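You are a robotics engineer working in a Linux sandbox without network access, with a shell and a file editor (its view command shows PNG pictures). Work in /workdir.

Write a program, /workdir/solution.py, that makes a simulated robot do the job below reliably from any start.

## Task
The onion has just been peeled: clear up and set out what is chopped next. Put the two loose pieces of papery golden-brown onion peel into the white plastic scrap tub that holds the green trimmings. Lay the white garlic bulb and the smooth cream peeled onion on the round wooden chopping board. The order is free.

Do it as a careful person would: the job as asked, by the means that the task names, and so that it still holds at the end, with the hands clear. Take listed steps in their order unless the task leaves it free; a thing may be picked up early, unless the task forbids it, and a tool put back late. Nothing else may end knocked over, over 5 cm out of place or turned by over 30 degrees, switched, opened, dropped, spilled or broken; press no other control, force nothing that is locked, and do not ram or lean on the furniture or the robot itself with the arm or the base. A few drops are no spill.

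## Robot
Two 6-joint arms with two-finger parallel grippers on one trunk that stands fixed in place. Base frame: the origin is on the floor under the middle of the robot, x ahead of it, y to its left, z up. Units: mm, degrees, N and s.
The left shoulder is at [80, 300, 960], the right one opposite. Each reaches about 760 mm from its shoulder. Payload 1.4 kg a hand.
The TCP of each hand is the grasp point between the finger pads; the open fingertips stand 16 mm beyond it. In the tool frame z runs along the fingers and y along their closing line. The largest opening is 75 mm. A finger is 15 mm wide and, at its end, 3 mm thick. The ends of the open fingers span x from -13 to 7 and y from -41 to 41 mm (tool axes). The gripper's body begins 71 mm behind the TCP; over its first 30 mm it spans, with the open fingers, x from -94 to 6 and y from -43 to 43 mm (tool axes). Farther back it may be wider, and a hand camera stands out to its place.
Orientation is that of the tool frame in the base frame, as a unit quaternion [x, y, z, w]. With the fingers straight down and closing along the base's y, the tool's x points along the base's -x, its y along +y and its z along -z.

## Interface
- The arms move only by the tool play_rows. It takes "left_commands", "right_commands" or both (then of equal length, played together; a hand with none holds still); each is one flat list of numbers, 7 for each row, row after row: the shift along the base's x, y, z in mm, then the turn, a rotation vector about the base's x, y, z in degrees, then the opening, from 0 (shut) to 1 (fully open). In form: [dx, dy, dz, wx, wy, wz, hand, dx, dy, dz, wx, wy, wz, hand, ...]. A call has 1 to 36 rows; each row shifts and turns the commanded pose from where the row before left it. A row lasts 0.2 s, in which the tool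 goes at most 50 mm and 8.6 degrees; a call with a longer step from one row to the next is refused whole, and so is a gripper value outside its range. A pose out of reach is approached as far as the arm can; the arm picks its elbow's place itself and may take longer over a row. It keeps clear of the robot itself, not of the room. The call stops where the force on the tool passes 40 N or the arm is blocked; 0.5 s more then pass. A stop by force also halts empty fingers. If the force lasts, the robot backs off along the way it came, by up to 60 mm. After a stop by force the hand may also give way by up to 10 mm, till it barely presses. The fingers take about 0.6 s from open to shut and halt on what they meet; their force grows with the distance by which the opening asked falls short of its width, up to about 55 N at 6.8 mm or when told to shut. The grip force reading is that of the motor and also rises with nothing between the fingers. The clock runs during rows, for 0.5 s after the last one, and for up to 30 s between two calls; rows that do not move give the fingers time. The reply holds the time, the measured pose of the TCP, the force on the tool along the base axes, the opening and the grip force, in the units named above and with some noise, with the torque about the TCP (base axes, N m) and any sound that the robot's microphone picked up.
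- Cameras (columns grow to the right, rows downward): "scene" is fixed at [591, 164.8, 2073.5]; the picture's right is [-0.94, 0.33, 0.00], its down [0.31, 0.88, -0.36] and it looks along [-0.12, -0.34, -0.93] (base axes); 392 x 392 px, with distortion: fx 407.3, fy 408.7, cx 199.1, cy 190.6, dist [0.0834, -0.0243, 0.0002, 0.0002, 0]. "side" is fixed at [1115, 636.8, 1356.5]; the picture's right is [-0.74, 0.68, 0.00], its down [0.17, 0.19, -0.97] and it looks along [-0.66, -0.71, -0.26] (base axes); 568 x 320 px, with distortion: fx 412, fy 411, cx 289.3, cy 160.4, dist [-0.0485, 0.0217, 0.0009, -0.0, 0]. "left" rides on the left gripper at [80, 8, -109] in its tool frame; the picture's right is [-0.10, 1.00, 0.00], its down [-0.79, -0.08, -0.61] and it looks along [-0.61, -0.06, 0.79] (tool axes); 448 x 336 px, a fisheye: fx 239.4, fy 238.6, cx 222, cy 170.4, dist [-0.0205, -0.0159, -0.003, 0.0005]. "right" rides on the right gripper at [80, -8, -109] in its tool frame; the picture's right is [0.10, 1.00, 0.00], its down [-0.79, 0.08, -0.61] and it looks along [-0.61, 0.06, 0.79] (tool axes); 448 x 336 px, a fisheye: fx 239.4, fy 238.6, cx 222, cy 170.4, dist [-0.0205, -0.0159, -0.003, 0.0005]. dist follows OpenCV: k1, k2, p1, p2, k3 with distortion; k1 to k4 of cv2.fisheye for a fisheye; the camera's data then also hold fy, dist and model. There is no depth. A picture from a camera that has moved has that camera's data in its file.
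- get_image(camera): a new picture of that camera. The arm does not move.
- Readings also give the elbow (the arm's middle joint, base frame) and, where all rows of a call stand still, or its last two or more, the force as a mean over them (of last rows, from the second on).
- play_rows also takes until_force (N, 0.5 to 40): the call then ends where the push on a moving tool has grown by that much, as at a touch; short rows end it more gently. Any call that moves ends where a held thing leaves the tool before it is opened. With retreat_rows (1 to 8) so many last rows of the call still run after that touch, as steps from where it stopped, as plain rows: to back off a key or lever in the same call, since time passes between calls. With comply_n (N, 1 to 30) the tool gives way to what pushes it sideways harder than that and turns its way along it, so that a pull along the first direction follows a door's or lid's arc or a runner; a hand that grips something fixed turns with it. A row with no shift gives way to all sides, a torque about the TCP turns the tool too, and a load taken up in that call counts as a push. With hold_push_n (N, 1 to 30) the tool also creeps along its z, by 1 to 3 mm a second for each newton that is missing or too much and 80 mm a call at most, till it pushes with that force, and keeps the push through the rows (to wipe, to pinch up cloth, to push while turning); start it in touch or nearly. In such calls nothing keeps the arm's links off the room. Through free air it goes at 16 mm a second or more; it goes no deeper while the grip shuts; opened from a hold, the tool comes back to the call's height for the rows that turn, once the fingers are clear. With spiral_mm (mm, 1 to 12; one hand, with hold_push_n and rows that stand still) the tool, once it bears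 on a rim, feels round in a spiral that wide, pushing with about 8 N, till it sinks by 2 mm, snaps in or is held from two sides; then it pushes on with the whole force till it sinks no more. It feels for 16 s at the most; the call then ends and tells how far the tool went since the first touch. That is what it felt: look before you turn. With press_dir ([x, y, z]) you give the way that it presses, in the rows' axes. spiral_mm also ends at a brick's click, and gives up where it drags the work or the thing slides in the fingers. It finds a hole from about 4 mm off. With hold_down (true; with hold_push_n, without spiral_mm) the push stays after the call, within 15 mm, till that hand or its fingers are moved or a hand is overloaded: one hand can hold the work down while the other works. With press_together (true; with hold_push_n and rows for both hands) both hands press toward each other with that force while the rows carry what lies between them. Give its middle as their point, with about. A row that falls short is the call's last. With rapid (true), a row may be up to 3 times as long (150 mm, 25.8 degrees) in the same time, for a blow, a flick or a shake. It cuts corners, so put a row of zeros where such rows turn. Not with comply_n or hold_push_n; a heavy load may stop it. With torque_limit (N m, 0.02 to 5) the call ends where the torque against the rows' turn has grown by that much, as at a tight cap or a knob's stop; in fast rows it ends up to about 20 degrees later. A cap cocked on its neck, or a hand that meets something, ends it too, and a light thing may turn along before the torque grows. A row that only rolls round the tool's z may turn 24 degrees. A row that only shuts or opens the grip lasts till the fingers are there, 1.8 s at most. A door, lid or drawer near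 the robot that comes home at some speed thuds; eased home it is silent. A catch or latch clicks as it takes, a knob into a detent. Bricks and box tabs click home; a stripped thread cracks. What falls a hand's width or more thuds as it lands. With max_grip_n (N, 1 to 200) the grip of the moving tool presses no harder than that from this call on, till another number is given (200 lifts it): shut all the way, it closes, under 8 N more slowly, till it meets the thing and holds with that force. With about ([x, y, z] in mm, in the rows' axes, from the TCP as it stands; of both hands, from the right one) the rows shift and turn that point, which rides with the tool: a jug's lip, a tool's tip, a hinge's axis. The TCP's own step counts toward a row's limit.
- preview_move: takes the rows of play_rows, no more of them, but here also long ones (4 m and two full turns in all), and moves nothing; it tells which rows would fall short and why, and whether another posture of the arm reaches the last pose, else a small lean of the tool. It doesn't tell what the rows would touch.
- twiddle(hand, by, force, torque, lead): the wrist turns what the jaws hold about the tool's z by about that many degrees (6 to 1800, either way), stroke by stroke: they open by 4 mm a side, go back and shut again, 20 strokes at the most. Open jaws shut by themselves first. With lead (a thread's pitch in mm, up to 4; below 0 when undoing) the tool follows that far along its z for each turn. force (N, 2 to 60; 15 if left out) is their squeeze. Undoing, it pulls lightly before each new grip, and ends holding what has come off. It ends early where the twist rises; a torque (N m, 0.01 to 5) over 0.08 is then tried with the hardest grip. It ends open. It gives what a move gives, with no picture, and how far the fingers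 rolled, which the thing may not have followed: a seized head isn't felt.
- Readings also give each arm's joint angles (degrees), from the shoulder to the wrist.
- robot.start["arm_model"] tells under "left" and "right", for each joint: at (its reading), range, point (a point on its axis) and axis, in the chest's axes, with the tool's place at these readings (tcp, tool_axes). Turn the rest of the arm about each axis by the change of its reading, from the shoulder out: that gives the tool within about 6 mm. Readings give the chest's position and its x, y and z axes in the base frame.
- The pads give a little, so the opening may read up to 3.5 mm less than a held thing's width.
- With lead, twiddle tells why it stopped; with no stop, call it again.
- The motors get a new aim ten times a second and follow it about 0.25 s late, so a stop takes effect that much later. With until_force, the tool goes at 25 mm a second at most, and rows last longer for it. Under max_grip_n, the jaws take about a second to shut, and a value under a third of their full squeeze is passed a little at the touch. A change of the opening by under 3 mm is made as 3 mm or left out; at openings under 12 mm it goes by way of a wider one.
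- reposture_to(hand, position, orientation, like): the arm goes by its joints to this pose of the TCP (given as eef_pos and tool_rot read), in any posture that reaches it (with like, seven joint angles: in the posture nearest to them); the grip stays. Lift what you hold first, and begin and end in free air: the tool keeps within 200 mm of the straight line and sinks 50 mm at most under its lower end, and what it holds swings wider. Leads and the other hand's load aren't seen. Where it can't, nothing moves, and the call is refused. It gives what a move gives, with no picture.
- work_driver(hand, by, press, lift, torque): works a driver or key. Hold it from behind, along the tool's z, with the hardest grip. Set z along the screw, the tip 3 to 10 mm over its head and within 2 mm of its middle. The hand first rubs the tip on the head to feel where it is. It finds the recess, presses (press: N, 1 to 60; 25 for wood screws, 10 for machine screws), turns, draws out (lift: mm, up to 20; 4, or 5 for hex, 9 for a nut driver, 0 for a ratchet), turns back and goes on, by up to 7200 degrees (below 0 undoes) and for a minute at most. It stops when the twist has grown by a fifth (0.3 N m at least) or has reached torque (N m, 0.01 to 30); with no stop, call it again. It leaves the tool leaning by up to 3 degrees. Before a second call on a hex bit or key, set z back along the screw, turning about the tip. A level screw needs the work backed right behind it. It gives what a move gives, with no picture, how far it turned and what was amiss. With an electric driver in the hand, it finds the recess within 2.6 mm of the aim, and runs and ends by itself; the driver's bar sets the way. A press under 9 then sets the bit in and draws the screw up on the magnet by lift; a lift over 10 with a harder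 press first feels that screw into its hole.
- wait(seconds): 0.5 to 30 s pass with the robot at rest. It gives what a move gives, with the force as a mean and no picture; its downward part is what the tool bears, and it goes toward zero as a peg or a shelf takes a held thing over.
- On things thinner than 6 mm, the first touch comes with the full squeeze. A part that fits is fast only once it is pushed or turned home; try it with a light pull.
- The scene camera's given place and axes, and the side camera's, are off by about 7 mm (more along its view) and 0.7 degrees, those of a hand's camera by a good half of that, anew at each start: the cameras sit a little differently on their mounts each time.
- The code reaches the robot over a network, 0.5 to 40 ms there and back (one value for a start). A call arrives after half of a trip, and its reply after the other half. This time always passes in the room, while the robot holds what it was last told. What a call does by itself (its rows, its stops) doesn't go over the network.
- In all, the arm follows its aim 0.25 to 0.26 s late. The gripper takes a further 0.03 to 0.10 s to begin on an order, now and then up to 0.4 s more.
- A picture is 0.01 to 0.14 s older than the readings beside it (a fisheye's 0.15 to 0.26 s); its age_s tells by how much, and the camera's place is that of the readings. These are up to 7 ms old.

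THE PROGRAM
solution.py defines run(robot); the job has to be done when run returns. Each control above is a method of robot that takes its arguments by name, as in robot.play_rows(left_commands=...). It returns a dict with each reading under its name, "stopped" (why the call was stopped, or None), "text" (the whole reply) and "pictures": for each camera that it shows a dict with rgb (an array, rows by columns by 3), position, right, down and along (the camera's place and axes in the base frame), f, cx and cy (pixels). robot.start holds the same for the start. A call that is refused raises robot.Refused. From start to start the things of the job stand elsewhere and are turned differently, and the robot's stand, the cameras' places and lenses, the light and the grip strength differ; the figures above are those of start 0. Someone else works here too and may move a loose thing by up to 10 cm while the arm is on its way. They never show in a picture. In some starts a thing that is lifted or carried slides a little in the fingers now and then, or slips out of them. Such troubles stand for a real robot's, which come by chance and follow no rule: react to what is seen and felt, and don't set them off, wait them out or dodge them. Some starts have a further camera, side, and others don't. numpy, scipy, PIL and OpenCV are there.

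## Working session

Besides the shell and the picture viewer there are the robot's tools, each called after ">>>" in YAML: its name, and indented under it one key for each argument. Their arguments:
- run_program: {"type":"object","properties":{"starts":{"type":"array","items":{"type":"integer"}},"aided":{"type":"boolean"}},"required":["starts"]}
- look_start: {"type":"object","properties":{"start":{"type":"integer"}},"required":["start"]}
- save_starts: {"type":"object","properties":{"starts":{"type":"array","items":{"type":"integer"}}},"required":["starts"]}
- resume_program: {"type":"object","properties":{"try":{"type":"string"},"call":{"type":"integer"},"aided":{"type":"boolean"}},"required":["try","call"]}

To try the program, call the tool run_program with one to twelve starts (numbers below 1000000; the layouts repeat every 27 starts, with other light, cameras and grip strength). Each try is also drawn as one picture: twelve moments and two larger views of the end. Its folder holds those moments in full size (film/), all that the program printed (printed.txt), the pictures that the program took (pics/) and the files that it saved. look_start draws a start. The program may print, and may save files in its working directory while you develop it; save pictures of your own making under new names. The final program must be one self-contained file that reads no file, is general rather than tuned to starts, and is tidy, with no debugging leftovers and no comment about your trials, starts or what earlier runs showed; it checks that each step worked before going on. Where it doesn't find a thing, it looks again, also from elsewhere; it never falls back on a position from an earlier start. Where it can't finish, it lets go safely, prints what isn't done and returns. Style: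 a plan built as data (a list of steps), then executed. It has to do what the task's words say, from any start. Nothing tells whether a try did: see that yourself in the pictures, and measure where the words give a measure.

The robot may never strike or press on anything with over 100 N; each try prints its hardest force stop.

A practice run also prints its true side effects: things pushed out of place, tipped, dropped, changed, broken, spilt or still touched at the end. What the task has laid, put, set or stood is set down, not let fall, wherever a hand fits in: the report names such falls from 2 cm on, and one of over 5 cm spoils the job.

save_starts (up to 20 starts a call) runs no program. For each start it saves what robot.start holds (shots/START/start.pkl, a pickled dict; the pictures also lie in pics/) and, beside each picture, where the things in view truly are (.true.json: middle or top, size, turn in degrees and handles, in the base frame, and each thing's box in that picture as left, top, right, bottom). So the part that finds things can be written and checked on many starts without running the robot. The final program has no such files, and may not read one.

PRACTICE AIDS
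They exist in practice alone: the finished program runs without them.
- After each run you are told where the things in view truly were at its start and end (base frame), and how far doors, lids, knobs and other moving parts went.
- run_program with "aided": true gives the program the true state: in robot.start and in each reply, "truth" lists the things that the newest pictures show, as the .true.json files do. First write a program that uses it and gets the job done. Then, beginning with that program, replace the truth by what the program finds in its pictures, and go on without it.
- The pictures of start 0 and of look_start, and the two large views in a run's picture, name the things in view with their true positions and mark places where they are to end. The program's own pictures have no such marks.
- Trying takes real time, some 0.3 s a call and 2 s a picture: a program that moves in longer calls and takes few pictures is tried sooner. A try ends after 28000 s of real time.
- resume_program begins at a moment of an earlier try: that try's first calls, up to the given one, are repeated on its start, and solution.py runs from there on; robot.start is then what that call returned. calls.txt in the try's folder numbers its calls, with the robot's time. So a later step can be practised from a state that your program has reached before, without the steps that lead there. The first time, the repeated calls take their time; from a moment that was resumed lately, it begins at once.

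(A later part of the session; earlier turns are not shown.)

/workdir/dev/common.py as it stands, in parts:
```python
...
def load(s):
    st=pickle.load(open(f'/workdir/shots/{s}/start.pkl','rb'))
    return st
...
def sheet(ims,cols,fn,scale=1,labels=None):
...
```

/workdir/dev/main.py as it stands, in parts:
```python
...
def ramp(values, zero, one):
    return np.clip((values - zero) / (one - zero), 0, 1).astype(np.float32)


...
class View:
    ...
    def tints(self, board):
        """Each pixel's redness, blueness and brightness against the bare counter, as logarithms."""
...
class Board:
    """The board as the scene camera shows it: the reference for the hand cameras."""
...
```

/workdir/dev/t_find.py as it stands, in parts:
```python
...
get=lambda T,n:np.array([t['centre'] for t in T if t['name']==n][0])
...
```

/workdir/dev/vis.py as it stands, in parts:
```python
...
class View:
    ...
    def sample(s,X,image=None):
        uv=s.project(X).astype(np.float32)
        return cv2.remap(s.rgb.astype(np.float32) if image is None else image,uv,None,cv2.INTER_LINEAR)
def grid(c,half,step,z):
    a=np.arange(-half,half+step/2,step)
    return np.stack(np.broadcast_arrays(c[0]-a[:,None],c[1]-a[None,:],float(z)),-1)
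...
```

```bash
        leans, swings = np.arange(-span, span + 0.1, 1.5), np.arange(-(span // 3) * 3, span + 0.1, 3)
        guesses = []
        for twist in itertools.product(leans, leans, swings):
            seen = landmarks(view.moved(0, twist).sample(points), 4)
            norm = (seen * seen * weight).sum() * (weight * (seen[..., 1:2] != 0)).sum()
            match = cv2.matchTemplate(known, seen * weight, cv2.TM_CCORR) / np.sqrt(norm + 1)
            i, j = np.unravel_index(match.argmax(), match.shape)
            guesses.append((match[i, j], (4 * (reach - i), 4 * (reach - j), 0), twist))
        fits = [self.refine(view.moved(shift, twist), view, 30 if wide else 5)
                for _, shift, twist in sorted(guesses, reverse=True)[:keep]]
        likeness, best = max(((self.likeness(fit), fit) for fit in fits if fit), key=lambda pair: pair[0],
                             default=(0, None))
        return best if likeness > 0.25 else None

    def refine(self, view, prior, doubt):
        """Matches patches of the chequer and solves for the camera, which is within doubt of the prior."""
        for _ in range(3):
            pattern, wood = chequer(view.sample(self.points), 2)
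            near = apart(self.points, view.position) < 4.5 * (view.position[2] - BOARD_Z)
            shared = cv2.blur(wood * self.wood * near, (21, 21))
            seen_at, lies_at = [], []
            for i, j in itertools.product(range(20, 242, 11), repeat=2):
                if shared[i, j] < 0.7:
                    continue
                match = cv2.matchTemplate(self.pattern[i - 15:i + 16, j - 15:j + 16],
                                          pattern[i - 10:i + 11, j - 10:j + 11], cv2.TM_CCOEFF_NORMED)
                a, b = np.unravel_index(match.argmax(), match.shape)
                if match[a, b] > 0.6 and 0 < a < 10 and 0 < b < 10:
                    lines = np.array([match[a - 1:a + 2, b], match[a, b - 1:b + 2]])
                    offset = [a - 5, b - 5] + (lines @ [1, 0, -1]) / (lines @ [2, -4, 2] - 1e-9)
                    seen_at.append(self.points[i, j])
                    lies_at.append(self.points[i, j, :2] - 2 * offset)
            if len(seen_at) < 8:
                return None
            pixels = view.project(np.array(seen_at))

            def misfit(change):
                trial = view.moved(change[:3], change[3:])
                return np.r_[(trial.on_plane(pixels, BOARD_Z)[:, :2] - lies_at).ravel(),
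                             (trial.position - prior.position) / doubt,
                             turn_of(trial.axes.T @ prior.axes) * 4 / doubt]

            fit = least_squares(misfit, np.zeros(6), loss="cauchy")
            view = view.moved(fit.x[:3], fit.x[3:])
        return view if (np.hypot(*fit.fun[:-6].reshape(-1, 2).T) < 2).sum() >= 25 else None

    def likeness(self, view):
        """Compares the wood's stains, which tell one square from another."""
        image = view.sample(self.points)
        both = shrunk(is_brown(image)) * self.wood

        def stains(top):
            logs = np.log(top[..., :2] + 10) @ np.array([[1, 1], [0, -1]], np.float32) * both[..., None]
            fine, coarse = (blur(logs, s) / (blur(both, s) + 1e-3)[..., None] for s in (1.2, 15))
            return (fine - coarse)[both > 0]

        a, b = stains(image), stains(self.image)
        return np.mean((a * b).sum(0) / np.sqrt((a * a).sum(0) * (b * b).sum(0) + 1e-9))


# ---------------------------------------------------------------------------------------- finding things

def ring_scores(view, points, radius):
    """For each point of a grid: how much of a level ring round it shows as an edge, however faint."""
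    step = apart(points[0, 0], points[0, 1])
    sees = shrunk(view.sees(points), 2)
    slope = slopes(np.log(blur(view.sample(points).sum(-1), 1 / step) + 30), step) @ [1, 1j] * sees
    energy = blur(np.abs(slope) ** 2, 2 / step) + 0.003 ** 2
    offsets = np.arange(-(radius // step) - 4, radius // step + 5) * step
    spokes = offsets + 1j * offsets[:, None]
    ring = np.exp(-0.5 * ((np.abs(spokes) - radius) / 2) ** 2)
    ring /= ring.sum()

    def gather(image, kernel):
        return cv2.filter2D(image.astype(np.float32), -1, kernel, borderType=cv2.BORDER_CONSTANT)

    along = sum(gather(blur(part(slope ** 2), 1.5 / step) / energy, part(ring * np.exp(2j * np.angle(spokes))))
                for part in (np.real, np.imag))
    return along / np.maximum(gather(sees, ring), 0.7)


def find_tub(view, board, around, half):
    """The middle of a ring of the tub's size that has green trimmings or peel on the floor inside it."""
    step = 2 if half > 200 else 1
    rim, floor = (grid(around, half + 70, step, z) for z in (TUB_Z, COUNTER_Z + 8))
    red, blue, light = np.moveaxis(view.sample(floor, view.tints(board.centre)), -1, 0)
    scraps = ((red < -0.1) | (red > 0.1)) & (blue < -0.1) & view.sees(floor)
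    share = cv2.blur(scraps.astype(np.float32), (80 // step,) * 2)
    free = (apart(rim, board.centre) > BOARD_R + 40) & (rim[..., 0] > board.centre[0] - BOARD_R - 40)
    scores = ring_scores(view, rim, TUB_R) * (0.6 + 0.4 * ramp(share, 0.01, 0.05))
    place, score = peak(rim, scores * free * (apart(rim, around) < half))
    return (place, score) if score > 0.4 else (None, score)


def find_bowl(scene, board):
    """Middle and radius of the big glass bowl, whose rim is all that shows of it; or None."""
    points = grid(board.centre, 660, 3, BOWL_Z)
    off_board = apart(points, board.centre) > BOARD_R + 60
    (place, score), radius = max(((peak(points, ring_scores(scene, points, radius) * off_board), radius)
                                  for radius in range(129, 160, 5)), key=lambda found: found[0][1])
    return (place, radius) if score > 0.6 else None


def find_ball(kind, view, board, around, half):
    """Looks for a round patch of the size and colour of the onion or the garlic."""
    red, blue, light = np.moveaxis(view.tints(board.centre), -1, 0)
    if kind is ONION:
        like = ramp(blue, -0.1, -0.22) * ramp(blue, -0.66, -0.52) * ramp(red, 0.2, 0.13) * ramp(red, -0.08, -0.02)
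    else:
        like = ramp(red + 0.45 * blue, 0.01, 0.045) * ramp(red, 0.2, 0.14) * ramp(blue, -0.3, -0.15)
    layers = np.dstack([like * ramp(light, -1.2, -0.8) * view.free, view.free])
    angles = np.radians(np.arange(0, 360, 20))[:, None]

    def contrast(centres, inside, outside):
        sight = unit(centres - view.position)
        across = unit(np.cross(sight, view.axes[1]))[:, None]
        circle = kind.radius * (np.cos(angles) * across + np.sin(angles) * np.cross(sight[:, None], across))

        def mean(scales):
            sums = sum(view.sample(centres[:, None] + scale * circle, layers) for scale in scales)
            return sums[..., 0].sum(1) / np.maximum(sums[..., 1].sum(1), 0.6 * len(scales) * len(angles))

        return mean(inside) - mean(outside)

    centres = grid(around, half, 6, 0).reshape(-1, 3)
    centres = centres[(centres[:, 0] > board.centre[0] - BOARD_R - 35) & (centres[:, 0] < board.centre[0] + 160)]
    centres[:, 2] = board.ground(centres) + kind.belly
    centre, score = peak(centres, contrast(centres, (0.35, 0.7), (1.35, 1.35, 1.8)))
    centres = grid(centre, 9, 1, centre[2]).reshape(-1, 3)
    centre, _ = peak(centres, contrast(centres, (0.7, 0.85, 0.95), (1.05, 1.15, 1.3)))
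    return Sighting(kind, centre - [0, 0, kind.belly], 0, score) if score > 0.45 else None


def find_stray_peels(scene, board):
    """Brown patches of a peel's size on the counter."""
    points = grid(board.centre, 760, 2, COUNTER_Z + PEEL.belly)
    red, blue, light = np.moveaxis(scene.sample(points, scene.tints(board.centre)), -1, 0)
    brown = (red > 0.1) & (blue < -0.3) & (apart(points, board.centre) > BOARD_R + 8)
    count, labels = cv2.connectedComponents(grown(shrunk(brown, 3), 3).astype(np.uint8))
    found = []
    for label in range(1, count):
        patch = points[labels == label]
        place = patch.mean(0) - [0, 0, PEEL.belly]
        if 200 < len(patch) < 800 and apart(patch, place).max() < 45 and -260 < place[0] - board.centre[0] < 60:
            found.append(Sighting(PEEL, place, 0, 0))
    return found


def relief(views, points, heights):
    """For each height over a grid: how much better the views agree there than on the ground behind."""
    step, size, margin = apart(points[0, 0], points[0, 1]), len(points), 30
    ground = points[0, 0, 2]
    wide = grid(points[size // 2, size // 2], (size // 2 + margin) * step, step, ground)
    textures = []
    for view in views:
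        image = blur(view.sample(wide, blur(view.rgb, 0.5)), 1.2 / step)
        usable = shrunk(view.sees(wide) & (image[..., 0] > 0.98 * image[..., 1]), 2)
        slope = slopes(np.log(image + 12) @ np.float32([0.45, 0.45, 0.1]), step) * usable[..., None]
        textures.append(slope / np.sqrt(blur((slope * slope).sum(-1), 2.2 / step) + 1e-4)[..., None])

    def agreement(a, b):
        return blur((a * b).sum(-1), 2.2 / step)

    def raised(view, image, height):
        scale = 1 / (1 - height / (view.position[2] - ground))
        row, column = (points[0, 0, :2] - view.position[:2]) / step * (1 - scale) + margin
        return cv2.warpAffine(image, np.array([[scale, 0, column], [0, scale, row]]), (size, size),
                              flags=cv2.INTER_LINEAR | cv2.WARP_INVERSE_MAP)

    flat = [[agreement(a, b) for b in textures if b is not a] for a in textures]
    flat = [(np.max(maps, 0) + np.mean(maps, 0)) / 2 for maps in flat]
    layers = []
    for height in heights:
        pairs = itertools.combinations([raised(v, t, height) for v, t in zip(views, textures)], 2)
        layers.append(np.mean([agreement(*pair) for pair in pairs], 0)
                      - np.mean([raised(v, f, height) for v, f in zip(views, flat)], 0))
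    return np.array(layers)


def shell(lean):
    """Points of a peel, half an ellipsoid, that lies on the ground rolled by this angle."""
    around, below = np.meshgrid(np.arange(0, 360, 10), np.radians([0, 5, 14, 28, 42, 56]))
    points = toward(around) * np.cos(below)[..., None] - np.sin(below)[..., None] * [0, 0, 1]
    points = (points.reshape(-1, 3) * (29, 19, 17)) @ turn([lean, 0, 0]).T
    return points - [0, (points[:, 1].max() + points[:, 1].min()) / 2, points[:, 2].min() - (1 if lean else 3)]


def find_peels(views, board, around, half):
    """Peel-shaped reliefs on the same ground as the given place, the clearest first."""
    step, reach, pad = 1.5, 14, 38
    points = grid(around, (half + 45) // 3 * 3, step, around[2])
    layers = maximum_filter(relief(views, points, np.arange(0, 37, 3)), (3, 1, 1))
    promise = blur(np.maximum(layers[2:].max(0), 0), 10 / step)
    promise *= (board.ground(points) == around[2]) & (apart(points, around) < half)
    layers = np.pad(layers, ((0, 0), (pad, pad), (pad, pad)))
    shapes = [(heading, shell(lean) @ turn([0, 0, heading]).T) for lean in (0, 25, 45, 180)
              for heading in range(0, 360 if lean % 180 else 180, 10)]
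    found = []
    while promise.max() > 0.03 and len(found) < 6:
        i, j = np.unravel_index(promise.argmax(), promise.shape)
        windows = np.lib.stride_tricks.sliding_window_view(
            layers[:, i:i + 2 * pad + 1, j:j + 2 * pad + 1], (2 * reach + 1,) * 2, (1, 2))
        places = grid(points[i, j], reach * step, step, around[2])
        fits = []
        for heading, shape in shapes:
            rows, columns, levels = np.round(shape / [-step, -step, 3] + [pad - reach, pad - reach, 0]).astype(int).T
            place, score = peak(places, windows[levels, rows, columns].mean(0))
            fits.append(Sighting(PEEL, place, heading, score))
        found.append(max(fits, key=lambda fit: fit.score))
        promise *= (apart(points, points[i, j]) > 25) & (apart(points, found[-1].place) > 35)
    found.sort(key=lambda fit: -fit.score)
    return [fit for k, fit in enumerate(found)
            if fit.score > 0.07 and all(apart(fit.place, other.place) > 42 for other in found[:k])]


# ---------------------------------------------------------------------------------------- obstacles

class Terrain:
    """A height map of all that the hand has to keep clear of."""

    MARGINS = {2: 1.0, 6: 0.3, 12: 0.1}  # sideways margin: cost of each mm that lies within it

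    def __init__(self, points, heights):
        self.points, self.heights = points, heights
        self.layers = {margin: cv2.dilate(heights, disc(margin / 2)) for margin in (*self.MARGINS, 24)}

    @classmethod
    def from_scene(cls, scene, board, known):
        """Ground, greens, bowl and clutter; a patch of clutter counts as high as it is wide."""
        points = grid(board.centre - [0, 100, 0], 750, 2, COUNTER_Z)
        heights = board.ground(points).astype(np.float32)
        on_board = apart(points, board.centre) < BOARD_R - 8
        top = scene.sample(points + [0, 0, 40])
        greens = shrunk(grown(is_green(top) & on_board, 2), 2)
        depth = 2 * cv2.distanceTransform(greens.astype(np.uint8), cv2.DIST_L2, 5)
        heights += np.where(greens, np.minimum(6 + 0.8 * depth, 28), 0)
        heights += 4 * (on_board & ~greens & (top[..., 2] > 0.45 * top[..., 0]))
        red, blue, light = np.moveaxis(scene.sample(points, scene.tints(board.centre)), -1, 0)
        clutter = (np.hypot(red, blue / 2) > 0.11) | (light < -0.9)
        clutter &= (points[..., 0] > board.centre[0] - BOARD_R - 10) & scene.sees(points)
        for middle, radius in [(board.centre, BOARD_R + 12), *known]:
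            shown_at = scene.on_plane(scene.project(middle), COUNTER_Z)[0]
            clutter &= apart(points, shown_at) > 1.03 * radius
        width = 4 * cv2.distanceTransform(clutter.astype(np.uint8), cv2.DIST_L2, 5)
        for height in (8, 14, 24, 40, 60, 90):
            heights = np.maximum(heights, grown(width > height, height / 4) * np.float32(COUNTER_Z + height))
        bowl = find_bowl(scene, board)
        if bowl:
            heights[apart(points, bowl[0]) < bowl[1] + 6] = BOWL_Z
        return cls(points, heights)

    def with_things(self, sightings, tub):
        heights = self.heights.copy()
        for seen in sightings:
            spot = apart(self.points, seen.place) < seen.kind.radius
            heights[spot] = np.maximum(heights[spot], seen.place[2] + seen.kind.height)
        if tub is not None:
            radius = apart(self.points, tub)
            wall = COUNTER_Z + 10 + (TUB_Z - COUNTER_Z - 10) * ramp(radius, TUB_R - 13, TUB_R - 4)
            heights = np.where(radius < TUB_R + 3, wall, heights)
        return Terrain(self.points, heights)

    def depth(self, points, margin):
        """How far the deepest of each set of points lies under the map, widened by the margin."""
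        cells = np.clip(np.round((self.points[0, 0, :2] - points[..., :2]) / 2), 0, len(self.points) - 1).astype(int)
        return (self.layers[margin][cells[..., 0], cells[..., 1]] - points[..., 2]).max(-1)

    def crowding(self, points):
        return sum(cost * np.clip(self.depth(points, margin), 0, 100 * cost + 15) * 1.0
                   for margin, cost in self.MARGINS.items())


# ---------------------------------------------------------------------------------------- the arms

class Arm:
    """One arm, moved in true poses: shift, twist and mount are what its readings are off by."""

    def __init__(self, robot, side):
        self.robot, self.side = robot, side
        self.shoulder = np.array([60.0, 300.0 if side == "left" else -300.0, 960.0])
        self.reply = robot.start
        self.aim = self.reading()
        self.opening = WIDE_OPEN
        self.shift, self.twist, self.mount, self.lag = np.zeros((4, 3))
        self.brightest = 0
        self.calibrated = False
        self.load = None

    def reading(self):
        return (np.array(self.reply[self.side + "_eef_pos"]),
                Rotation.from_quat(self.reply[self.side + "_tool_rot"]).as_matrix())

    def width(self):
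        return self.reply[self.side + "_width"]

    def bearing(self, points):
        return np.degrees(np.arctan2(points[..., 1] - self.shoulder[1], points[..., 0] - self.shoulder[0]))

    def skew(self, points):
        """The turn from read to true axes; it goes round with the shoulder."""
        bearing = self.bearing(points)
        twist = toward(bearing) * self.twist[0] + toward(bearing + 90) * self.twist[1] + [0, 0, self.twist[2]]
        return turn(twist.reshape(-1, 3)).reshape(twist.shape + (3,))

    def pose(self):
        point, axes = self.reading()
        axes = self.skew(point) @ axes
        heading = np.degrees(np.arctan2(-axes[0, 1], axes[1, 1]))
        return np.r_[point + self.shift, heading, np.degrees(np.arctan2(axes[:, 2] @ toward(heading), -axes[2, 2]))]

    def as_read(self, poses):
        return poses[..., :3] - self.shift, self.skew(poses).swapaxes(-1, -2) @ attitude(poses)

    def strain(self, poses):
        """A cost that grows near the limits of reach and of the wrist, and is IMPOSSIBLE beyond them."""
        points, axes = self.as_read(poses)
        wrist = points + axes @ [-44.3, 0, -166.0]
        out, left = toward(self.bearing(wrist)), toward(self.bearing(wrist) + 90)
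        fingers = axes[..., 2]
        pitch = np.arctan2((fingers * out).sum(-1), fingers[..., 2]) % (2 * np.pi)
        far = apart(wrist, self.shoulder) - 20 - 74.1 * np.sin(pitch)
        high = wrist[..., 2] - self.shoulder[2] - 74.1 * np.cos(pitch)
        stretch, upper, lower = np.hypot(far, high), 264.0, 252.2
        bend = np.arccos(np.clip((stretch ** 2 - upper ** 2 - lower ** 2) / (2 * upper * lower), -1, 1))
        forearm = np.arctan2(far, high) - np.arctan2(lower * np.sin(bend), upper + lower * np.cos(bend)) + bend
        flex = np.abs(np.degrees(pitch - forearm) - 13.76)
        roll = np.degrees(np.arccos(np.clip(-(axes[..., 0] * unit(np.cross(fingers, left))).sum(-1), -1, 1)))
        slack = np.minimum.reduce([(510 - stretch) / 20, (87 - flex) / 8, (115 - roll) / 15, (stretch - 150) / 40])
        return np.where(slack > 0, 3 * np.clip(1 - slack, 0, 1) ** 2, IMPOSSIBLE)

    def play(self, rows, **options):
        for first in range(0, len(rows), 36):
            commands = [float(value) for row in rows[first:first + 36] for value in (*row, self.opening / WIDE_OPEN)]
            self.reply = self.robot.play_rows(**{self.side + "_commands": commands}, **options)
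            if self.reply["stopped"]:
                self.aim, self.lag = self.reading(), np.zeros(3)
                raise Trouble(f"the {self.side} arm stopped: {self.reply['stopped']}")

    def follow(self, poses, pace):
        """Goes through the poses in straight lines, by at most pace in a row."""
        rows = []
        for point, axes in zip(*self.as_read(np.array(poses))):
            change = np.r_[point + self.lag - self.aim[0], turn_of(axes @ self.aim[1].T)]
            count = int(max(np.linalg.norm(change[:3]) / pace, np.linalg.norm(change[3:]) / 6)) + 1
            rows += [change / count] * count
            self.aim = point + self.lag, axes
        self.play(rows + [np.zeros(6)])

    def settle(self, pose, pace=10, within=1.5):
        """Goes to the pose and makes up for what the soft joints fall short by."""
        self.follow([pose], pace)
        for _ in range(3):
            error = pose[:3] - self.pose()[:3]
            if np.abs(error).max() < within:
                break
            self.lag = np.clip(self.lag + 0.8 * error, -14, 14)
            self.follow([pose], pace)

    def outline(self):
        """The hand with what it holds, in the tool's frame."""
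        points = hand_points(max(self.width(), self.opening))
        return points if self.load is None else np.vstack([points, self.load])

    def travel(self, goal, terrain):
        """Goes straight to the goal, but higher wherever the hand or its load would pass too low."""
        start = self.pose()
        way = np.linspace(start, goal, int(np.abs((goal - start) * [1, 1, 1, 4, 4]).max() / 20) + 2)
        for _ in range(3):
            lifts = np.maximum(terrain.depth(placed(way, self.outline()), 24) + 16, 0)
            steps = np.abs(np.subtract.outer(*[np.arange(len(way))] * 2))
            way[:, 2] += (lifts - 12 * np.maximum(steps - 1, 0)).max(1)
            for _ in range(30):
                beyond = self.strain(way) >= IMPOSSIBLE
                inward = np.sign(apart(way, self.shoulder) - 330)[:, None] * toward(self.bearing(way))
                way[beyond, :3] -= 3 * inward[beyond]
        self.lag = np.zeros(3)
        self.follow([*way, goal], 34 if self.load is None else 24)

    def set_opening(self, opening, **options):
        self.opening = min(opening, WIDE_OPEN)
        self.play([np.zeros(6)] * 3, **options)

    def viewpoint(self, place, terrain):
        """A pose from which the camera sees the place steeply, ahead of the fingers."""
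        far, z, tilt = (a.ravel() for a in np.meshgrid(np.arange(220, 620, 10), np.arange(1030, 1130, 10), TILTS))
        bearing = self.bearing(place)
        poses = poses_at(self.shoulder * [1, 1, 0] + far[:, None] * toward(bearing) + z[:, None] * [0, 0, 1],
                         bearing, tilt)
        sight = place - placed(poses, np.array([[80, 0, -109]]))[:, 0]
        slant = np.degrees(np.arctan2(sight @ toward(bearing), -sight[:, 2]))
        cost = (np.maximum(slant, 30) + 0.15 * np.abs(np.linalg.norm(sight, axis=1) - 220) + 0.05 * tilt
                + 2 * np.maximum(np.abs(tilt + 18 - slant) - 3, 0) + self.strain(poses)
                + 2 * np.maximum(terrain.depth(placed(poses, self.outline()), 24) + 20, 0))
        return poses[cost.argmin()]

    def swung(self, pose, degrees):
        """The pose turned about the shoulder."""
        return np.r_[self.shoulder + turn([0, 0, degrees]) @ (pose[:3] - self.shoulder), pose[3] + degrees, pose[4]]

    def rest_pose(self):
        bearing = np.copysign(29, self.shoulder[1])
        return poses_at(self.shoulder + 250 * toward(bearing) + [0, 0, 100], bearing, 20)

    def view(self):
        """A picture from the hand, placed as well as the arm knows."""
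        point, axes = self.reading()
        view = View(self.robot.get_image(camera=self.side)["pictures"][self.side])
        if self.width() > WIDE_OPEN - 1:
            self.sight_fingertips(view, point, axes)
        view = view.moved(axes @ self.mount)
        hidden = np.zeros(view.free.shape, np.uint8)
        hidden[240:] = 1
        parts = [finger_points(self.width(), side) for side in (1, -1)]
        for part in parts if self.load is None else [*parts, self.load, self.load + [0, 0, -25]]:
            cv2.fillConvexPoly(hidden, cv2.convexHull(view.project(point + part @ axes.T).astype(np.int32)), 1)
        skew = self.skew(point)
        return View(view.picture, point + self.shift + skew @ (view.position - point), view.axes @ skew.T,
                    1 - grown(hidden, 5).astype(np.float32))

    def sight_fingertips(self, view, point, axes):
        """Finds how the camera sits on its mount from where the tips of the open fingers show."""
        self.brightest = np.maximum(self.brightest, view.rgb.max(-1))
        tips, shown = point + np.array([[7, 38.5, 14.5], [7, -38.5, 14.5]]) @ axes.T, []
        for column, row in np.round(view.project(tips)).astype(int):
            cut = cv2.resize(self.brightest[row - 18:row + 32, column - 22:column + 23], None, fx=4, fy=4,
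                             interpolation=cv2.INTER_CUBIC)
            dark = cut < 0.55 * np.percentile(cut[-40:], 20) + 0.45 * np.median(cut[:100])
            labels = cv2.connectedComponents(dark.astype(np.uint8))[1]
            rows, columns = np.nonzero(labels == np.bincount(labels[-8:].ravel(), minlength=2)[1:].argmax() + 1)
            if len(rows) == 0:
                return
            shown.append([column - 22.4 + columns[rows < rows.min() + 6].mean() / 4, row - 18.4 + rows.min() / 4])
        fit = least_squares(lambda mount: (view.moved(axes @ mount).project(tips) - shown).ravel(), np.zeros(3))
        if np.abs(fit.fun).max() < 1 and np.linalg.norm(fit.x) < 14:
            self.mount = fit.x

    def correct(self, assumed, located):
        """Takes over what the board has shown about the camera's true place."""
        point = self.reading()[0]
        change = located.axes.T @ assumed.axes
        self.shift = located.position + change @ (point + self.shift - assumed.position) - point
        self.twist = turn([0, 0, -self.bearing(point)]) @ turn_of(change @ self.skew(point))
        self.calibrated = True


# ---------------------------------------------------------------------------------------- the job

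class Job:
    def __init__(self, robot):
        self.robot = robot
        self.arms = [Arm(robot, "left"), Arm(robot, "right")]
        self.scene_shift = np.zeros(3)
        self.board = self.fixtures = self.tub = None
        self.balls, self.peels = {}, []
        self.binned = 0

    # ---- looking

    def terrain(self, without=None):
        sightings = [seen for seen in (*self.balls.values(), *self.peels) if seen and seen is not without]
        return self.fixtures.with_things(sightings, self.tub)

    def rest(self, arm):
        if apart(arm.pose(), arm.rest_pose()) < 25:
            return
        if self.fixtures:
            arm.travel(arm.rest_pose(), self.terrain())
        else:
            arm.follow([np.maximum(arm.pose(), [0, -np.inf, 1030, -np.inf, -np.inf]), arm.rest_pose()], 30)

    def take_stock(self):
        """Takes the hands out of the way and maps the counter afresh."""
        for arm in self.arms:
            self.rest(arm)
        scene = View(self.robot.get_image(camera="scene")["pictures"]["scene"]).moved(self.scene_shift)
        self.board = board = Board(scene)
        self.tub = find_tub(scene, board, board.centre - [150, 300, 0], 480)[0]
        self.balls = {kind: find_ball(kind, scene, board, board.centre, 480) for kind in (ONION, GARLIC)}
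        strays = [seen for seen in find_stray_peels(scene, board)
                  if self.tub is None or apart(seen.place, self.tub) > TUB_R]
        self.peels = strays + [seen for seen in self.peels if seen.place[2] == BOARD_Z]
        known = [(seen.place + [0, 0, seen.kind.belly], seen.kind.radius + 6)
                 for seen in (*self.balls.values(), *strays) if seen]
        if self.tub is not None:
            known += [(self.tub, TUB_R + 10), (self.tub - [0, 0, 75], TUB_R)]
        self.fixtures = Terrain.from_scene(scene, board, known)

    def look(self, arm):
        view = arm.view()
        located = self.board.locate(view, wide=not arm.calibrated)
        if located:
            arm.correct(view, located)
        return located or view

    def employ(self, arm):
        """Makes room for the arm and, at first, lets it find its true place from the board."""
        for other in self.arms:
            if other is not arm:
                self.rest(other)
        for inward in (110, 50, 160):
            if not arm.calibrated:
                place = self.board.centre - inward * toward(arm.bearing(self.board.centre))
                arm.travel(arm.viewpoint(place, self.terrain()), self.terrain())
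                self.look(arm)
        if not arm.calibrated:
            raise Trouble(f"the {arm.side} camera cannot make out the board")

    def nearest_arm(self, place):
        arm = min(self.arms, key=lambda arm: apart(arm.shoulder, place))
        self.employ(arm)
        return arm

    def look_at(self, arm, place, swings=(0,)):
        terrain = self.terrain()
        pose, views = arm.viewpoint(place, terrain), []
        for swing in swings:
            arm.travel(arm.swung(pose, swing), terrain)
            views.append(self.look(arm))
        return views

    def search_places(self):
        """Places that cover the near part of the board and the counter beside it."""
        offsets = [(-110, -50), (-20, -110), (-140, 80), (20, 10), (-150, -270), (-190, 230), (-150, -440)]
        places = self.board.centre + np.c_[offsets, np.zeros(len(offsets))]
        places[:, 2] = self.board.ground(places)
        return list(places)

    def seek_peel(self):
        for place in [seen.place for seen in self.peels] + self.search_places():
            views = self.look_at(self.nearest_arm(place), place + [0, 0, 10], (-7, 0, 7))
            found = [seen for seen in find_peels(views + [self.board.scene], self.board, place, 150)
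                     if all(apart(seen.place, ball.place) > 45 for ball in self.balls.values() if ball)
                     and (self.tub is None or apart(seen.place, self.tub) > TUB_R + 20)]
            self.peels = found + [seen for seen in self.peels if apart(seen.place, place) > 60
                                  and all(apart(seen.place, other.place) > 42 for other in found)]
            if found:
                return found[0]
        raise Trouble("no more peel is to be seen")

    def seek_ball(self, kind):
        seen = self.balls[kind]
        for place in ([seen.place] if seen else []) + self.search_places()[::-1]:
            view, = self.look_at(self.nearest_arm(place), place + [0, 0, kind.belly])
            self.balls[kind] = find_ball(kind, view, self.board, place, 130)
            if self.balls[kind]:
                return self.balls[kind]
        raise Trouble(f"the {kind.name} is not to be seen")

    def seek_tub(self, arm):
        for place in ([] if self.tub is None else [self.tub]) + self.search_places()[:-4:-2]:
            view, = self.look_at(arm, np.r_[place[:2], TUB_Z - 20])
            tub = find_tub(view, self.board, place, 125)[0]
            if tub is not None:
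                self.tub = tub
                return view
        raise Trouble("the tub is not to be seen")

    def replace(self, old, new):
        if old.kind is PEEL:
            self.peels = [seen for seen in self.peels if seen is not old] + ([new] if new else [])
        else:
            self.balls[old.kind] = new

    # ---- planning

    def grasps(self, arm, seen):
        """For each of the TILTS the best grasp, as (cost, pose, opening)."""
        terrain = self.terrain(without=seen)
        heading = arm.bearing(seen.place) + np.arange(-84, 85, 6.0)[:, None]
        poses = poses_at(seen.place + [0, 0, seen.kind.grasp] - 4 * toward(heading), heading, TILTS)
        base = (np.max([arm.strain(shifted(poses, back, up=up)) for back, up in ((0, 0), (0, 12), (75, 0))], 0)
                + ((heading - arm.bearing(seen.place)) / 45) ** 2 + ((TILTS - 20) / 20) ** 2)
        across = 2 * seen.kind.radius + 0 * heading
        if seen.kind is PEEL:
            off = askew(heading, seen.heading)
            across = np.hypot(62 * np.sin(np.radians(off)), 41 * np.cos(np.radians(off)))
            base = base + np.minimum(off / 14, 3.5) ** 2
        openings = (WIDE_OPEN, 66, 58) if seen.kind is PEEL else (WIDE_OPEN,)
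        costs = np.array([base + np.clip((across + 26 - opening) / 8, 0, None) ** 2
                          + terrain.crowding(placed(poses, hand_points(opening)))
                          + terrain.crowding(placed(shifted(poses, 30), hand_points(opening))) for opening in openings])
        best = [np.unravel_index(costs[..., k].argmin(), costs.shape[:2]) for k in range(len(TILTS))]
        return [(costs[o, h, k], poses[h, k], openings[o]) for k, (o, h) in enumerate(best)]

    def set_downs(self, arm, seen):
        """For each of the TILTS the best place to set the thing down, as (cost, pose).

        The onion and the garlic go on the board, a peel to where both arms reach it well.
        """
        terrain, kind, centre = self.terrain(without=seen), seen.kind, self.board.centre
        spots = (grid((480, 0), 140, 14, 0) if kind is PEEL else grid(centre, 180, 15, 0)).reshape(-1, 3)
        spots[:, 2] = self.board.ground(spots)
        rim = BOARD_R - apart(spots, centre)
        if kind is PEEL:
            fit = (np.abs(rim) > 45) & (spots[:, 0] > centre[0] - BOARD_R + 15)
            cost = np.clip(np.max([apart(spots, a.shoulder) for a in self.arms], 0) - 480, 0, None) / 8
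        else:
            fit, cost = rim > 50, np.clip((95 - rim) / 15, 0, None) ** 2
        cost = cost + apart(spots, seen.place) / 150
        for room, weight in ((6, 30), (20, 3), (35, 1)):
            ring = np.vstack([scale * toward(np.arange(0, 360, 12)) for scale in np.linspace(0, kind.radius + room, 5)])
            cost = cost + weight * (terrain.depth(spots[:, None] + ring, 2) > 1)
        order = np.argsort(np.where(fit, cost + np.clip(apart(spots, arm.shoulder) - 480, 0, None) / 10, np.inf))[:60]
        spots, cost = spots[order, None, None], cost[order, None, None]
        heading = arm.bearing(spots) + np.arange(-30, 31, 15.0)[:, None]
        poses = poses_at(spots + [0, 0, kind.grasp] - 4 * toward(heading), heading, TILTS)
        cost = (cost + ((heading - (0 if kind is PEEL else arm.bearing(spots))) / 30) ** 2
                + np.max([arm.strain(shifted(poses, back, up=up)) for back, up in ((0, 0), (0, 25), (75, 0))], 0)
                + terrain.crowding(placed(poses, hand_points(WIDE_OPEN))))
        return [peak(poses[..., k, :], -cost[..., k])[::-1] * np.array([-1, 1], object) for k in range(len(TILTS))]

    def way_into_tub(self, arm, outline):
        """The poses over the tub and for letting go, as low in it as the hand fits; or None."""
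        terrain, lowest = self.terrain(), COUNTER_Z + (36, 48)[min(self.binned, 1)]
        swing, tilt, ahead, z = (a.ravel() for a in np.meshgrid(
            (-15, 0, 15), TILTS, np.arange(-16, 17, 4), np.arange(lowest, 975, 3)))
        heading = arm.bearing(self.tub) + swing
        inside = poses_at(self.tub * [1, 1, 0] + ahead[:, None] * toward(heading) + z[:, None] * [0, 0, 1],
                          heading, tilt)
        above = inside.copy()
        above[:, :3] = self.tub + [0, 0, 38] + (ahead * 0.5 - 6)[:, None] * toward(heading)
        cost = (np.maximum(arm.strain(inside), arm.strain(above)) + (z - lowest) / 4 + (swing / 15) ** 2
                + ((tilt - arm.pose()[4]) / 25) ** 2)
        for share in (0, 0.25, 0.5):
            points = placed(inside + share * (above - inside), outline)
            cost = cost + terrain.crowding(points) / 2 + IMPOSSIBLE * (terrain.depth(points, 2) > 0)
        return (above[cost.argmin()], inside[cost.argmin()]) if cost.min() < IMPOSSIBLE else None

    def reaches_tub(self, arm):
        return self.tub is not None and self.way_into_tub(arm, hand_points(54)) is not None

    def choose_grasp(self, seen, arms):
        """The best (arm, pose, opening), with regard to where the thing has to go from there."""
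        options = []
        for arm in arms:
            if seen.kind is PEEL and self.reaches_tub(arm):
                onward = np.zeros(len(TILTS))
            else:
                onward = [cost + 10 for cost, _ in self.set_downs(arm, seen)]
            options += [(cost + more, arm, pose, opening)
                        for (cost, pose, opening), more in zip(self.grasps(arm, seen), onward)]
        cost, *best = min(options, key=lambda option: option[0])
        if cost >= IMPOSSIBLE:
            raise Trouble(f"the {seen.kind.name} is out of reach")
        return best

    # ---- acting

    def inspect(self, arm, seen, pose):
        """Comes close over the thing and finds it once more; None if it is no longer there."""
        arm.travel(shifted(pose, 75), self.terrain())
        views = []
        for aside in (22, -22) if seen.kind is PEEL else ():
            arm.follow([shifted(pose, 75, aside)], 20)
            views.append(self.look(arm))
        arm.follow([shifted(pose, 50 if seen.kind is PEEL else 62)], 15)
        views.append(self.look(arm))
        if seen.kind is not PEEL:
            return find_ball(seen.kind, views[0], self.board, seen.place, 42)
        found = find_peels(views + [self.board.scene], self.board, seen.place, 30)
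        return found[0] if found else None

    def pick_up(self, seen):
        """Takes the thing and lifts it; returns the arm and the pose of the grasp."""
        kind = seen.kind
        arm, pose, opening = self.choose_grasp(seen, self.arms)
        self.employ(arm)
        for _ in range(3):
            fresh = self.inspect(arm, seen, pose)
            if fresh is None:
                raise Trouble(f"the {kind.name} is no longer where it was")
            self.replace(seen, fresh)
            seen, planned = fresh, pose
            _, pose, opening = self.choose_grasp(seen, [arm])
            if apart(pose, planned) < 15 and np.abs(pose - planned)[3:].max() < 25:
                break
        arm.opening = opening
        arm.settle(shifted(pose, 42), within=2.5)
        arm.follow([shifted(pose, 8)], 10)
        arm.settle(pose, 5)
        arm.set_opening(0, max_grip_n=kind.grip)
        arm.set_opening(0)
        if not kind.widths[0] < arm.width() < kind.widths[1]:
            raise Trouble(f"the fingers missed the {kind.name}")
        self.replace(seen, None)
        held = arm.pose()
        outline = np.vstack([kind.radius * scale * toward(np.arange(0, 360, 30)) + [0, 0, z]
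                             for scale, z in ((0.3, 0), (0.75, 0.3 * kind.belly), (1, kind.belly), (0.8, kind.height))])
        arm.load = (seen.place + outline - held[:3]) @ attitude(held)
        arm.lag = np.zeros(3)
        arm.follow([shifted(pose, up=14), shifted(pose, 30, up=14)], 8)
        self.check_hold(arm, kind)
        return arm, seen, held

    def check_hold(self, arm, kind):
        if arm.width() < kind.widths[0]:
            raise Trouble(f"the {kind.name} has slipped from the fingers")

    def set_down(self, arm, seen, held):
        """Sets the thing down as it stood before, and draws the hand back."""
        cost, pose = self.set_downs(arm, seen)[np.abs(TILTS - held[4]).argmin()]
        if cost >= IMPOSSIBLE:
            raise Trouble(f"there is no place for the {seen.kind.name}")
        place = pose[:3] + 4 * toward(pose[3]) - [0, 0, seen.kind.grasp]
        pose = poses_at(pose[:3] * [1, 1, 0] + [0, 0, place[2] + held[2] - seen.place[2] + 0.5], pose[3], held[4])
        arm.travel(shifted(pose, 15, up=14), self.terrain())
        self.look(arm)
        self.check_hold(arm, seen.kind)
        arm.follow([shifted(pose, up=8)], 8)
        arm.settle(pose, 4)
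        self.let_go(arm, WIDE_OPEN)
        arm.follow([shifted(pose, 10, up=6), shifted(pose, 75)], 12)
        self.replace(seen, Sighting(seen.kind, place, seen.heading + pose[3] - held[3], 0))

    def let_go(self, arm, opening):
        arm.set_opening(min(arm.width() + 8, opening))
        arm.set_opening(opening)
        arm.load = None

    def put_in_tub(self, arm):
        """Lowers the held peel into the tub and lets go; False if the tub is out of this arm's reach."""
        for _ in range(4):
            self.seek_tub(arm)
            opening = arm.width() + 12
            way = self.way_into_tub(arm, np.vstack([hand_points(opening), arm.load]))
            if way is None:
                return False
            arm.travel(way[0], self.terrain())
            arm.settle(way[0], within=3)
            tub = find_tub(self.look(arm), self.board, self.tub, 20)[0]
            if tub is not None:
                break
        else:
            raise Trouble("the tub does not show under the hand")
        above, inside = (pose + np.r_[tub - self.tub, 0, 0] for pose in way)
        self.tub = tub
        arm.settle(above, within=2.5)
        arm.settle((above + inside) / 2, within=2.5)
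        arm.settle(inside, 8, within=2)
        self.check_hold(arm, PEEL)
        self.let_go(arm, opening)
        arm.follow([above], 10)
        arm.set_opening(WIDE_OPEN)
        self.binned += 1
        return True

    def carry_out(self, step):
        seen = self.seek_peel() if step.kind is PEEL else self.seek_ball(step.kind)
        if step.kind is not PEEL and self.holds(step):
            return
        arm, seen, held = self.pick_up(seen)
        if not (step.kind is PEEL and self.reaches_tub(arm) and self.put_in_tub(arm)):
            self.set_down(arm, seen, held)

    def holds(self, step):
        if step.kind is PEEL:
            return self.binned >= step.count
        seen = self.balls.get(step.kind)
        return seen is not None and apart(seen.place, self.board.centre) < BOARD_R - 25

    def recover(self):
        for arm in self.arms:
            if arm.pose()[2] < 1030:
                if arm.width() < 8 or arm.load is None:
                    arm.load = None
                    arm.set_opening(max(arm.width() + 10, 50))
                arm.follow([shifted(arm.pose(), up=15), shifted(arm.pose(), 55, up=25)], 10)
            arm.load = None
            arm.set_opening(WIDE_OPEN)


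def run(robot):
    job, tries = Job(robot), Counter()
    while True:
        job.take_stock()
        undone = [step for step in PLAN if not job.holds(step)]
        step = next((step for step in undone if tries[step] < TRIES), None)
        if step is None:
            break
        tries[step] += 1
        try:
            job.carry_out(step)
        except (Trouble, robot.Refused) as trouble:
            print(f"{step.kind.name}: {trouble}")
            job.recover()
    for step in undone:
        print(f"not done: {step.kind.name} {step.count} {step.goal}")
E
cat > t_find.py <<'E'
from common import load,truth,pickle,glob,sheet
from main import *
import sys,time
np.set_printoptions(precision=1,suppress=True,linewidth=200)
def scene(s):
    v=View(load(s)['pictures']['scene']); T=truth(s); b=np.array([t['centre'] for t in T if 'board' in t['name']][0])
    return v.moved(np.r_[b[:2]-Board.find_centre(v)[:2],0]),T
get=lambda T,n:np.array([t['centre'] for t in T if t['name']==n][0])
if __name__=='__main__':
  for s in range(40):
    v,T=scene(s); t0=time.time(); B=Board(v); tub,sc=find_tub(v,B,B.centre-[150,300,0],480); line=f'{s} tub {None if tub is None else (tub-get(T,"scrap tub"))[:2]} {sc:.2f}'
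    for k in (ONION,GARLIC):
        f=find_ball(k,v,B,B.centre,480); line+=' | none' if f is None else f' | {(f.place-get(T,k.name))[:2]} {f.score:.2f}'
    print(line,[(p.place-B.centre)[:2] for p in find_stray_peels(v,B)],'%.1fs'%(time.time()-t0))
E
python3 t_find.py
```

```text
0 tub [-3.  5.] 0.71 | [-1.  3.] 1.00 | [ 7. -2.] 0.62 [] 0.4s
1 tub [1.9 4.1] 0.66 | [0.9 2.1] 1.00 | [13.9  1.1] 0.51 [] 0.4s
2 tub [3.  0.9] 0.59 | [1.  2.9] 0.99 | [-1.   0.9] 0.75 [] 0.4s
3 tub [4.1 7. ] 0.65 | [3.1 4. ] 1.00 | [ 8.1 -3. ] 0.71 [] 0.4s
4 tub [7. 3.] 0.68 | [5. 2.] 0.99 | [4. 2.] 0.62 [] 0.4s
5 tub [-2.   3.1] 0.68 | [ 0.  -0.9] 1.00 | [-3.   0.1] 0.68 [] 0.4s
6 tub [4. 5.] 0.65 | [3. 1.] 1.00 | [19.  8.] 0.56 [] 0.3s
7 tub [7. 5.] 0.61 | [5. 4.] 1.00 | [2. 3.] 0.65 [] 0.4s
8 tub [-6.   4.1] 0.72 | [-3.   1.1] 0.99 | [  66.  -126.9] 0.83 [] 0.4s
9 tub [-3.1 -4. ] 0.62 | [-4.1  1. ] 0.99 | [-2.1  2. ] 0.85 [] 0.4s
10 tub [ 3.1 -4. ] 0.77 | [ 3.1 -3. ] 0.99 | [ 2.1 -2. ] 0.62 [] 0.3s
11 tub [3. 5.] 0.74 | [2. 1.] 0.99 | [-1. -2.] 0.68 [] 0.3s
12 tub [ 6.9 11. ] 0.63 | [4.9 9. ] 1.00 | [3.9 3. ] 0.76 [] 0.4s
13 tub [1.1 1.1] 0.65 | [2.1 0.1] 1.00 | [   5.1 -232.9] 0.64 [] 0.4s
14 tub [-1.  3.] 0.52 | [-2.  3.] 1.00 | [4. 3.] 0.87 [] 0.4s
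15 tub [5. 7.] 0.61 | [3. 3.] 0.99 | [   1. -236.] 0.61 [] 0.4s
16 tub [-0.9  8. ] 0.57 | [1.1 7. ] 1.00 | [9.1 6. ] 0.62 [] 0.4s
17 tub [-2.  6.] 0.62 | [1. 2.] 1.00 | [ 2. -0.] 0.86 [] 0.4s
18 tub [-2.  3.] 0.75 | [1. 1.] 0.99 | [ -18. -156.] 0.64 [] 0.4s
19 tub [0.3 8.3] 0.65 | [2.3 4.3] 1.00 | [ 70.3 165.3] 0.74 [] 0.4s
20 tub [3. 3.] 0.57 | [1. 4.] 1.00 | [ 1. -4.] 0.68 [] 0.4s
21 tub [7.  1.1] 0.76 | [ 3.  -0.9] 1.00 | [0.  1.1] 0.70 [] 0.3s
22 tub [ 8.9 10.9] 0.61 | [3.9 6.9] 1.00 | [0.9 2.9] 0.71 [] 0.4s
23 tub [-2. -2.] 0.69 | [ 1. -0.] 1.00 | [ 6. -2.] 0.64 [] 0.4s
24 tub [3. 5.] 0.70 | [3. 3.] 1.00 | [9. 3.] 0.64 [] 0.4s
25 tub [ 3. -3.] 0.56 | [-0.  0.] 0.98 | [ 5. 12.] 0.84 [] 0.4s
26 tub [-3.9 -3. ] 0.75 | [-3.9 -3. ] 0.99 | [6.1 2. ] 0.64 [] 0.4s
27 tub [1.  2.9] 0.73 | [2.  0.9] 1.00 | [ 69.  179.9] 0.69 [] 0.3s
28 tub [-2.  4.] 0.68 | [-2.  2.] 1.00 | [12.  7.] 0.57 [] 0.3s
29 tub [-1.  7.] 0.75 | [0. 2.] 1.00 | [ 7. -4.] 0.64 [] 0.4s
30 tub [4. 3.] 0.75 | [4. 1.] 1.00 | [ 2. -2.] 0.68 [] 0.3s
31 tub [-1.   7.1] 0.60 | [1.  2.1] 0.99 | [ 8.  -0.9] 0.61 [] 0.3s
32 tub [-0.1 -3.1] 0.79 | [ 1.9 -2.1] 1.00 | [4.9 1.9] 0.65 [] 0.4s
33 tub [ 3.9 -1. ] 0.72 | [ 2.9 -2. ] 1.00 | [8.9 2. ] 0.51 [] 0.3s
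34 tub [0.9 1.1] 0.72 | [0.9 0.1] 0.99 | [ 1.9 -2.9] 0.70 [] 0.4s
35 tub [-4.  2.] 0.69 | [-4.  0.] 0.99 | [  80. -189.] 0.80 [] 0.3s
36 tub [-1.  6.] 0.71 | [1. 3.] 0.99 | [11.  0.] 0.58 [] 0.4s
37 tub [1.1 3.9] 0.77 | [2.1 1.9] 1.00 | [10.1  0.9] 0.53 [] 0.4s
38 tub [4.9 5. ] 0.67 | [2.9 1. ] 1.00 | [9.9 6. ] 0.55 [] 0.4s
39 tub [-5.   3.1] 0.72 | [-2.   2.1] 1.00 | [3.  6.1] 0.66 [] 0.4s
```

```bash
cd /workdir/dev; cat > t_gar.py <<'E'
from t_find import *
import vis
def conv(v): return View(v.pic,v.position,v.axes)
ims=[]
def show(v,B,c,half,step):
    X=grid(c,half,step,932); t=v.tints(B.centre); red,blue,light=np.moveaxis(t,-1,0)
    like=ramp(red + 0.45 * blue, 0.01, 0.045) * ramp(red, 0.2, 0.14) * ramp(blue, -0.3, -0.15)
    l2=ramp(red+1.0*blue,0.01,0.06)*ramp(red,0.0,0.025)*ramp(red, 0.2, 0.14)
    ims.append(v.sample(X).astype(np.uint8)); ims.append((np.dstack([v.sample(X,like)]*3)*255).astype(np.uint8)); ims.append((np.dstack([v.sample(X,l2)]*3)*255).astype(np.uint8))
for d in sorted(glob.glob('../runs/005_*')):
    sc,T,out=pickle.load(open(d+'/reg.pkl','rb')); sc=conv(sc); B=Board(sc); c=get(T,'garlic bulb')
    show(sc,B,c+[20,70,0],140,2); show(conv(out['garlic'][1][2]),B,c,70,1)
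sheet(ims,12,'/tmp/a.png',0.95)
E
python3 t_gar.py
```

```text
(no output)
```

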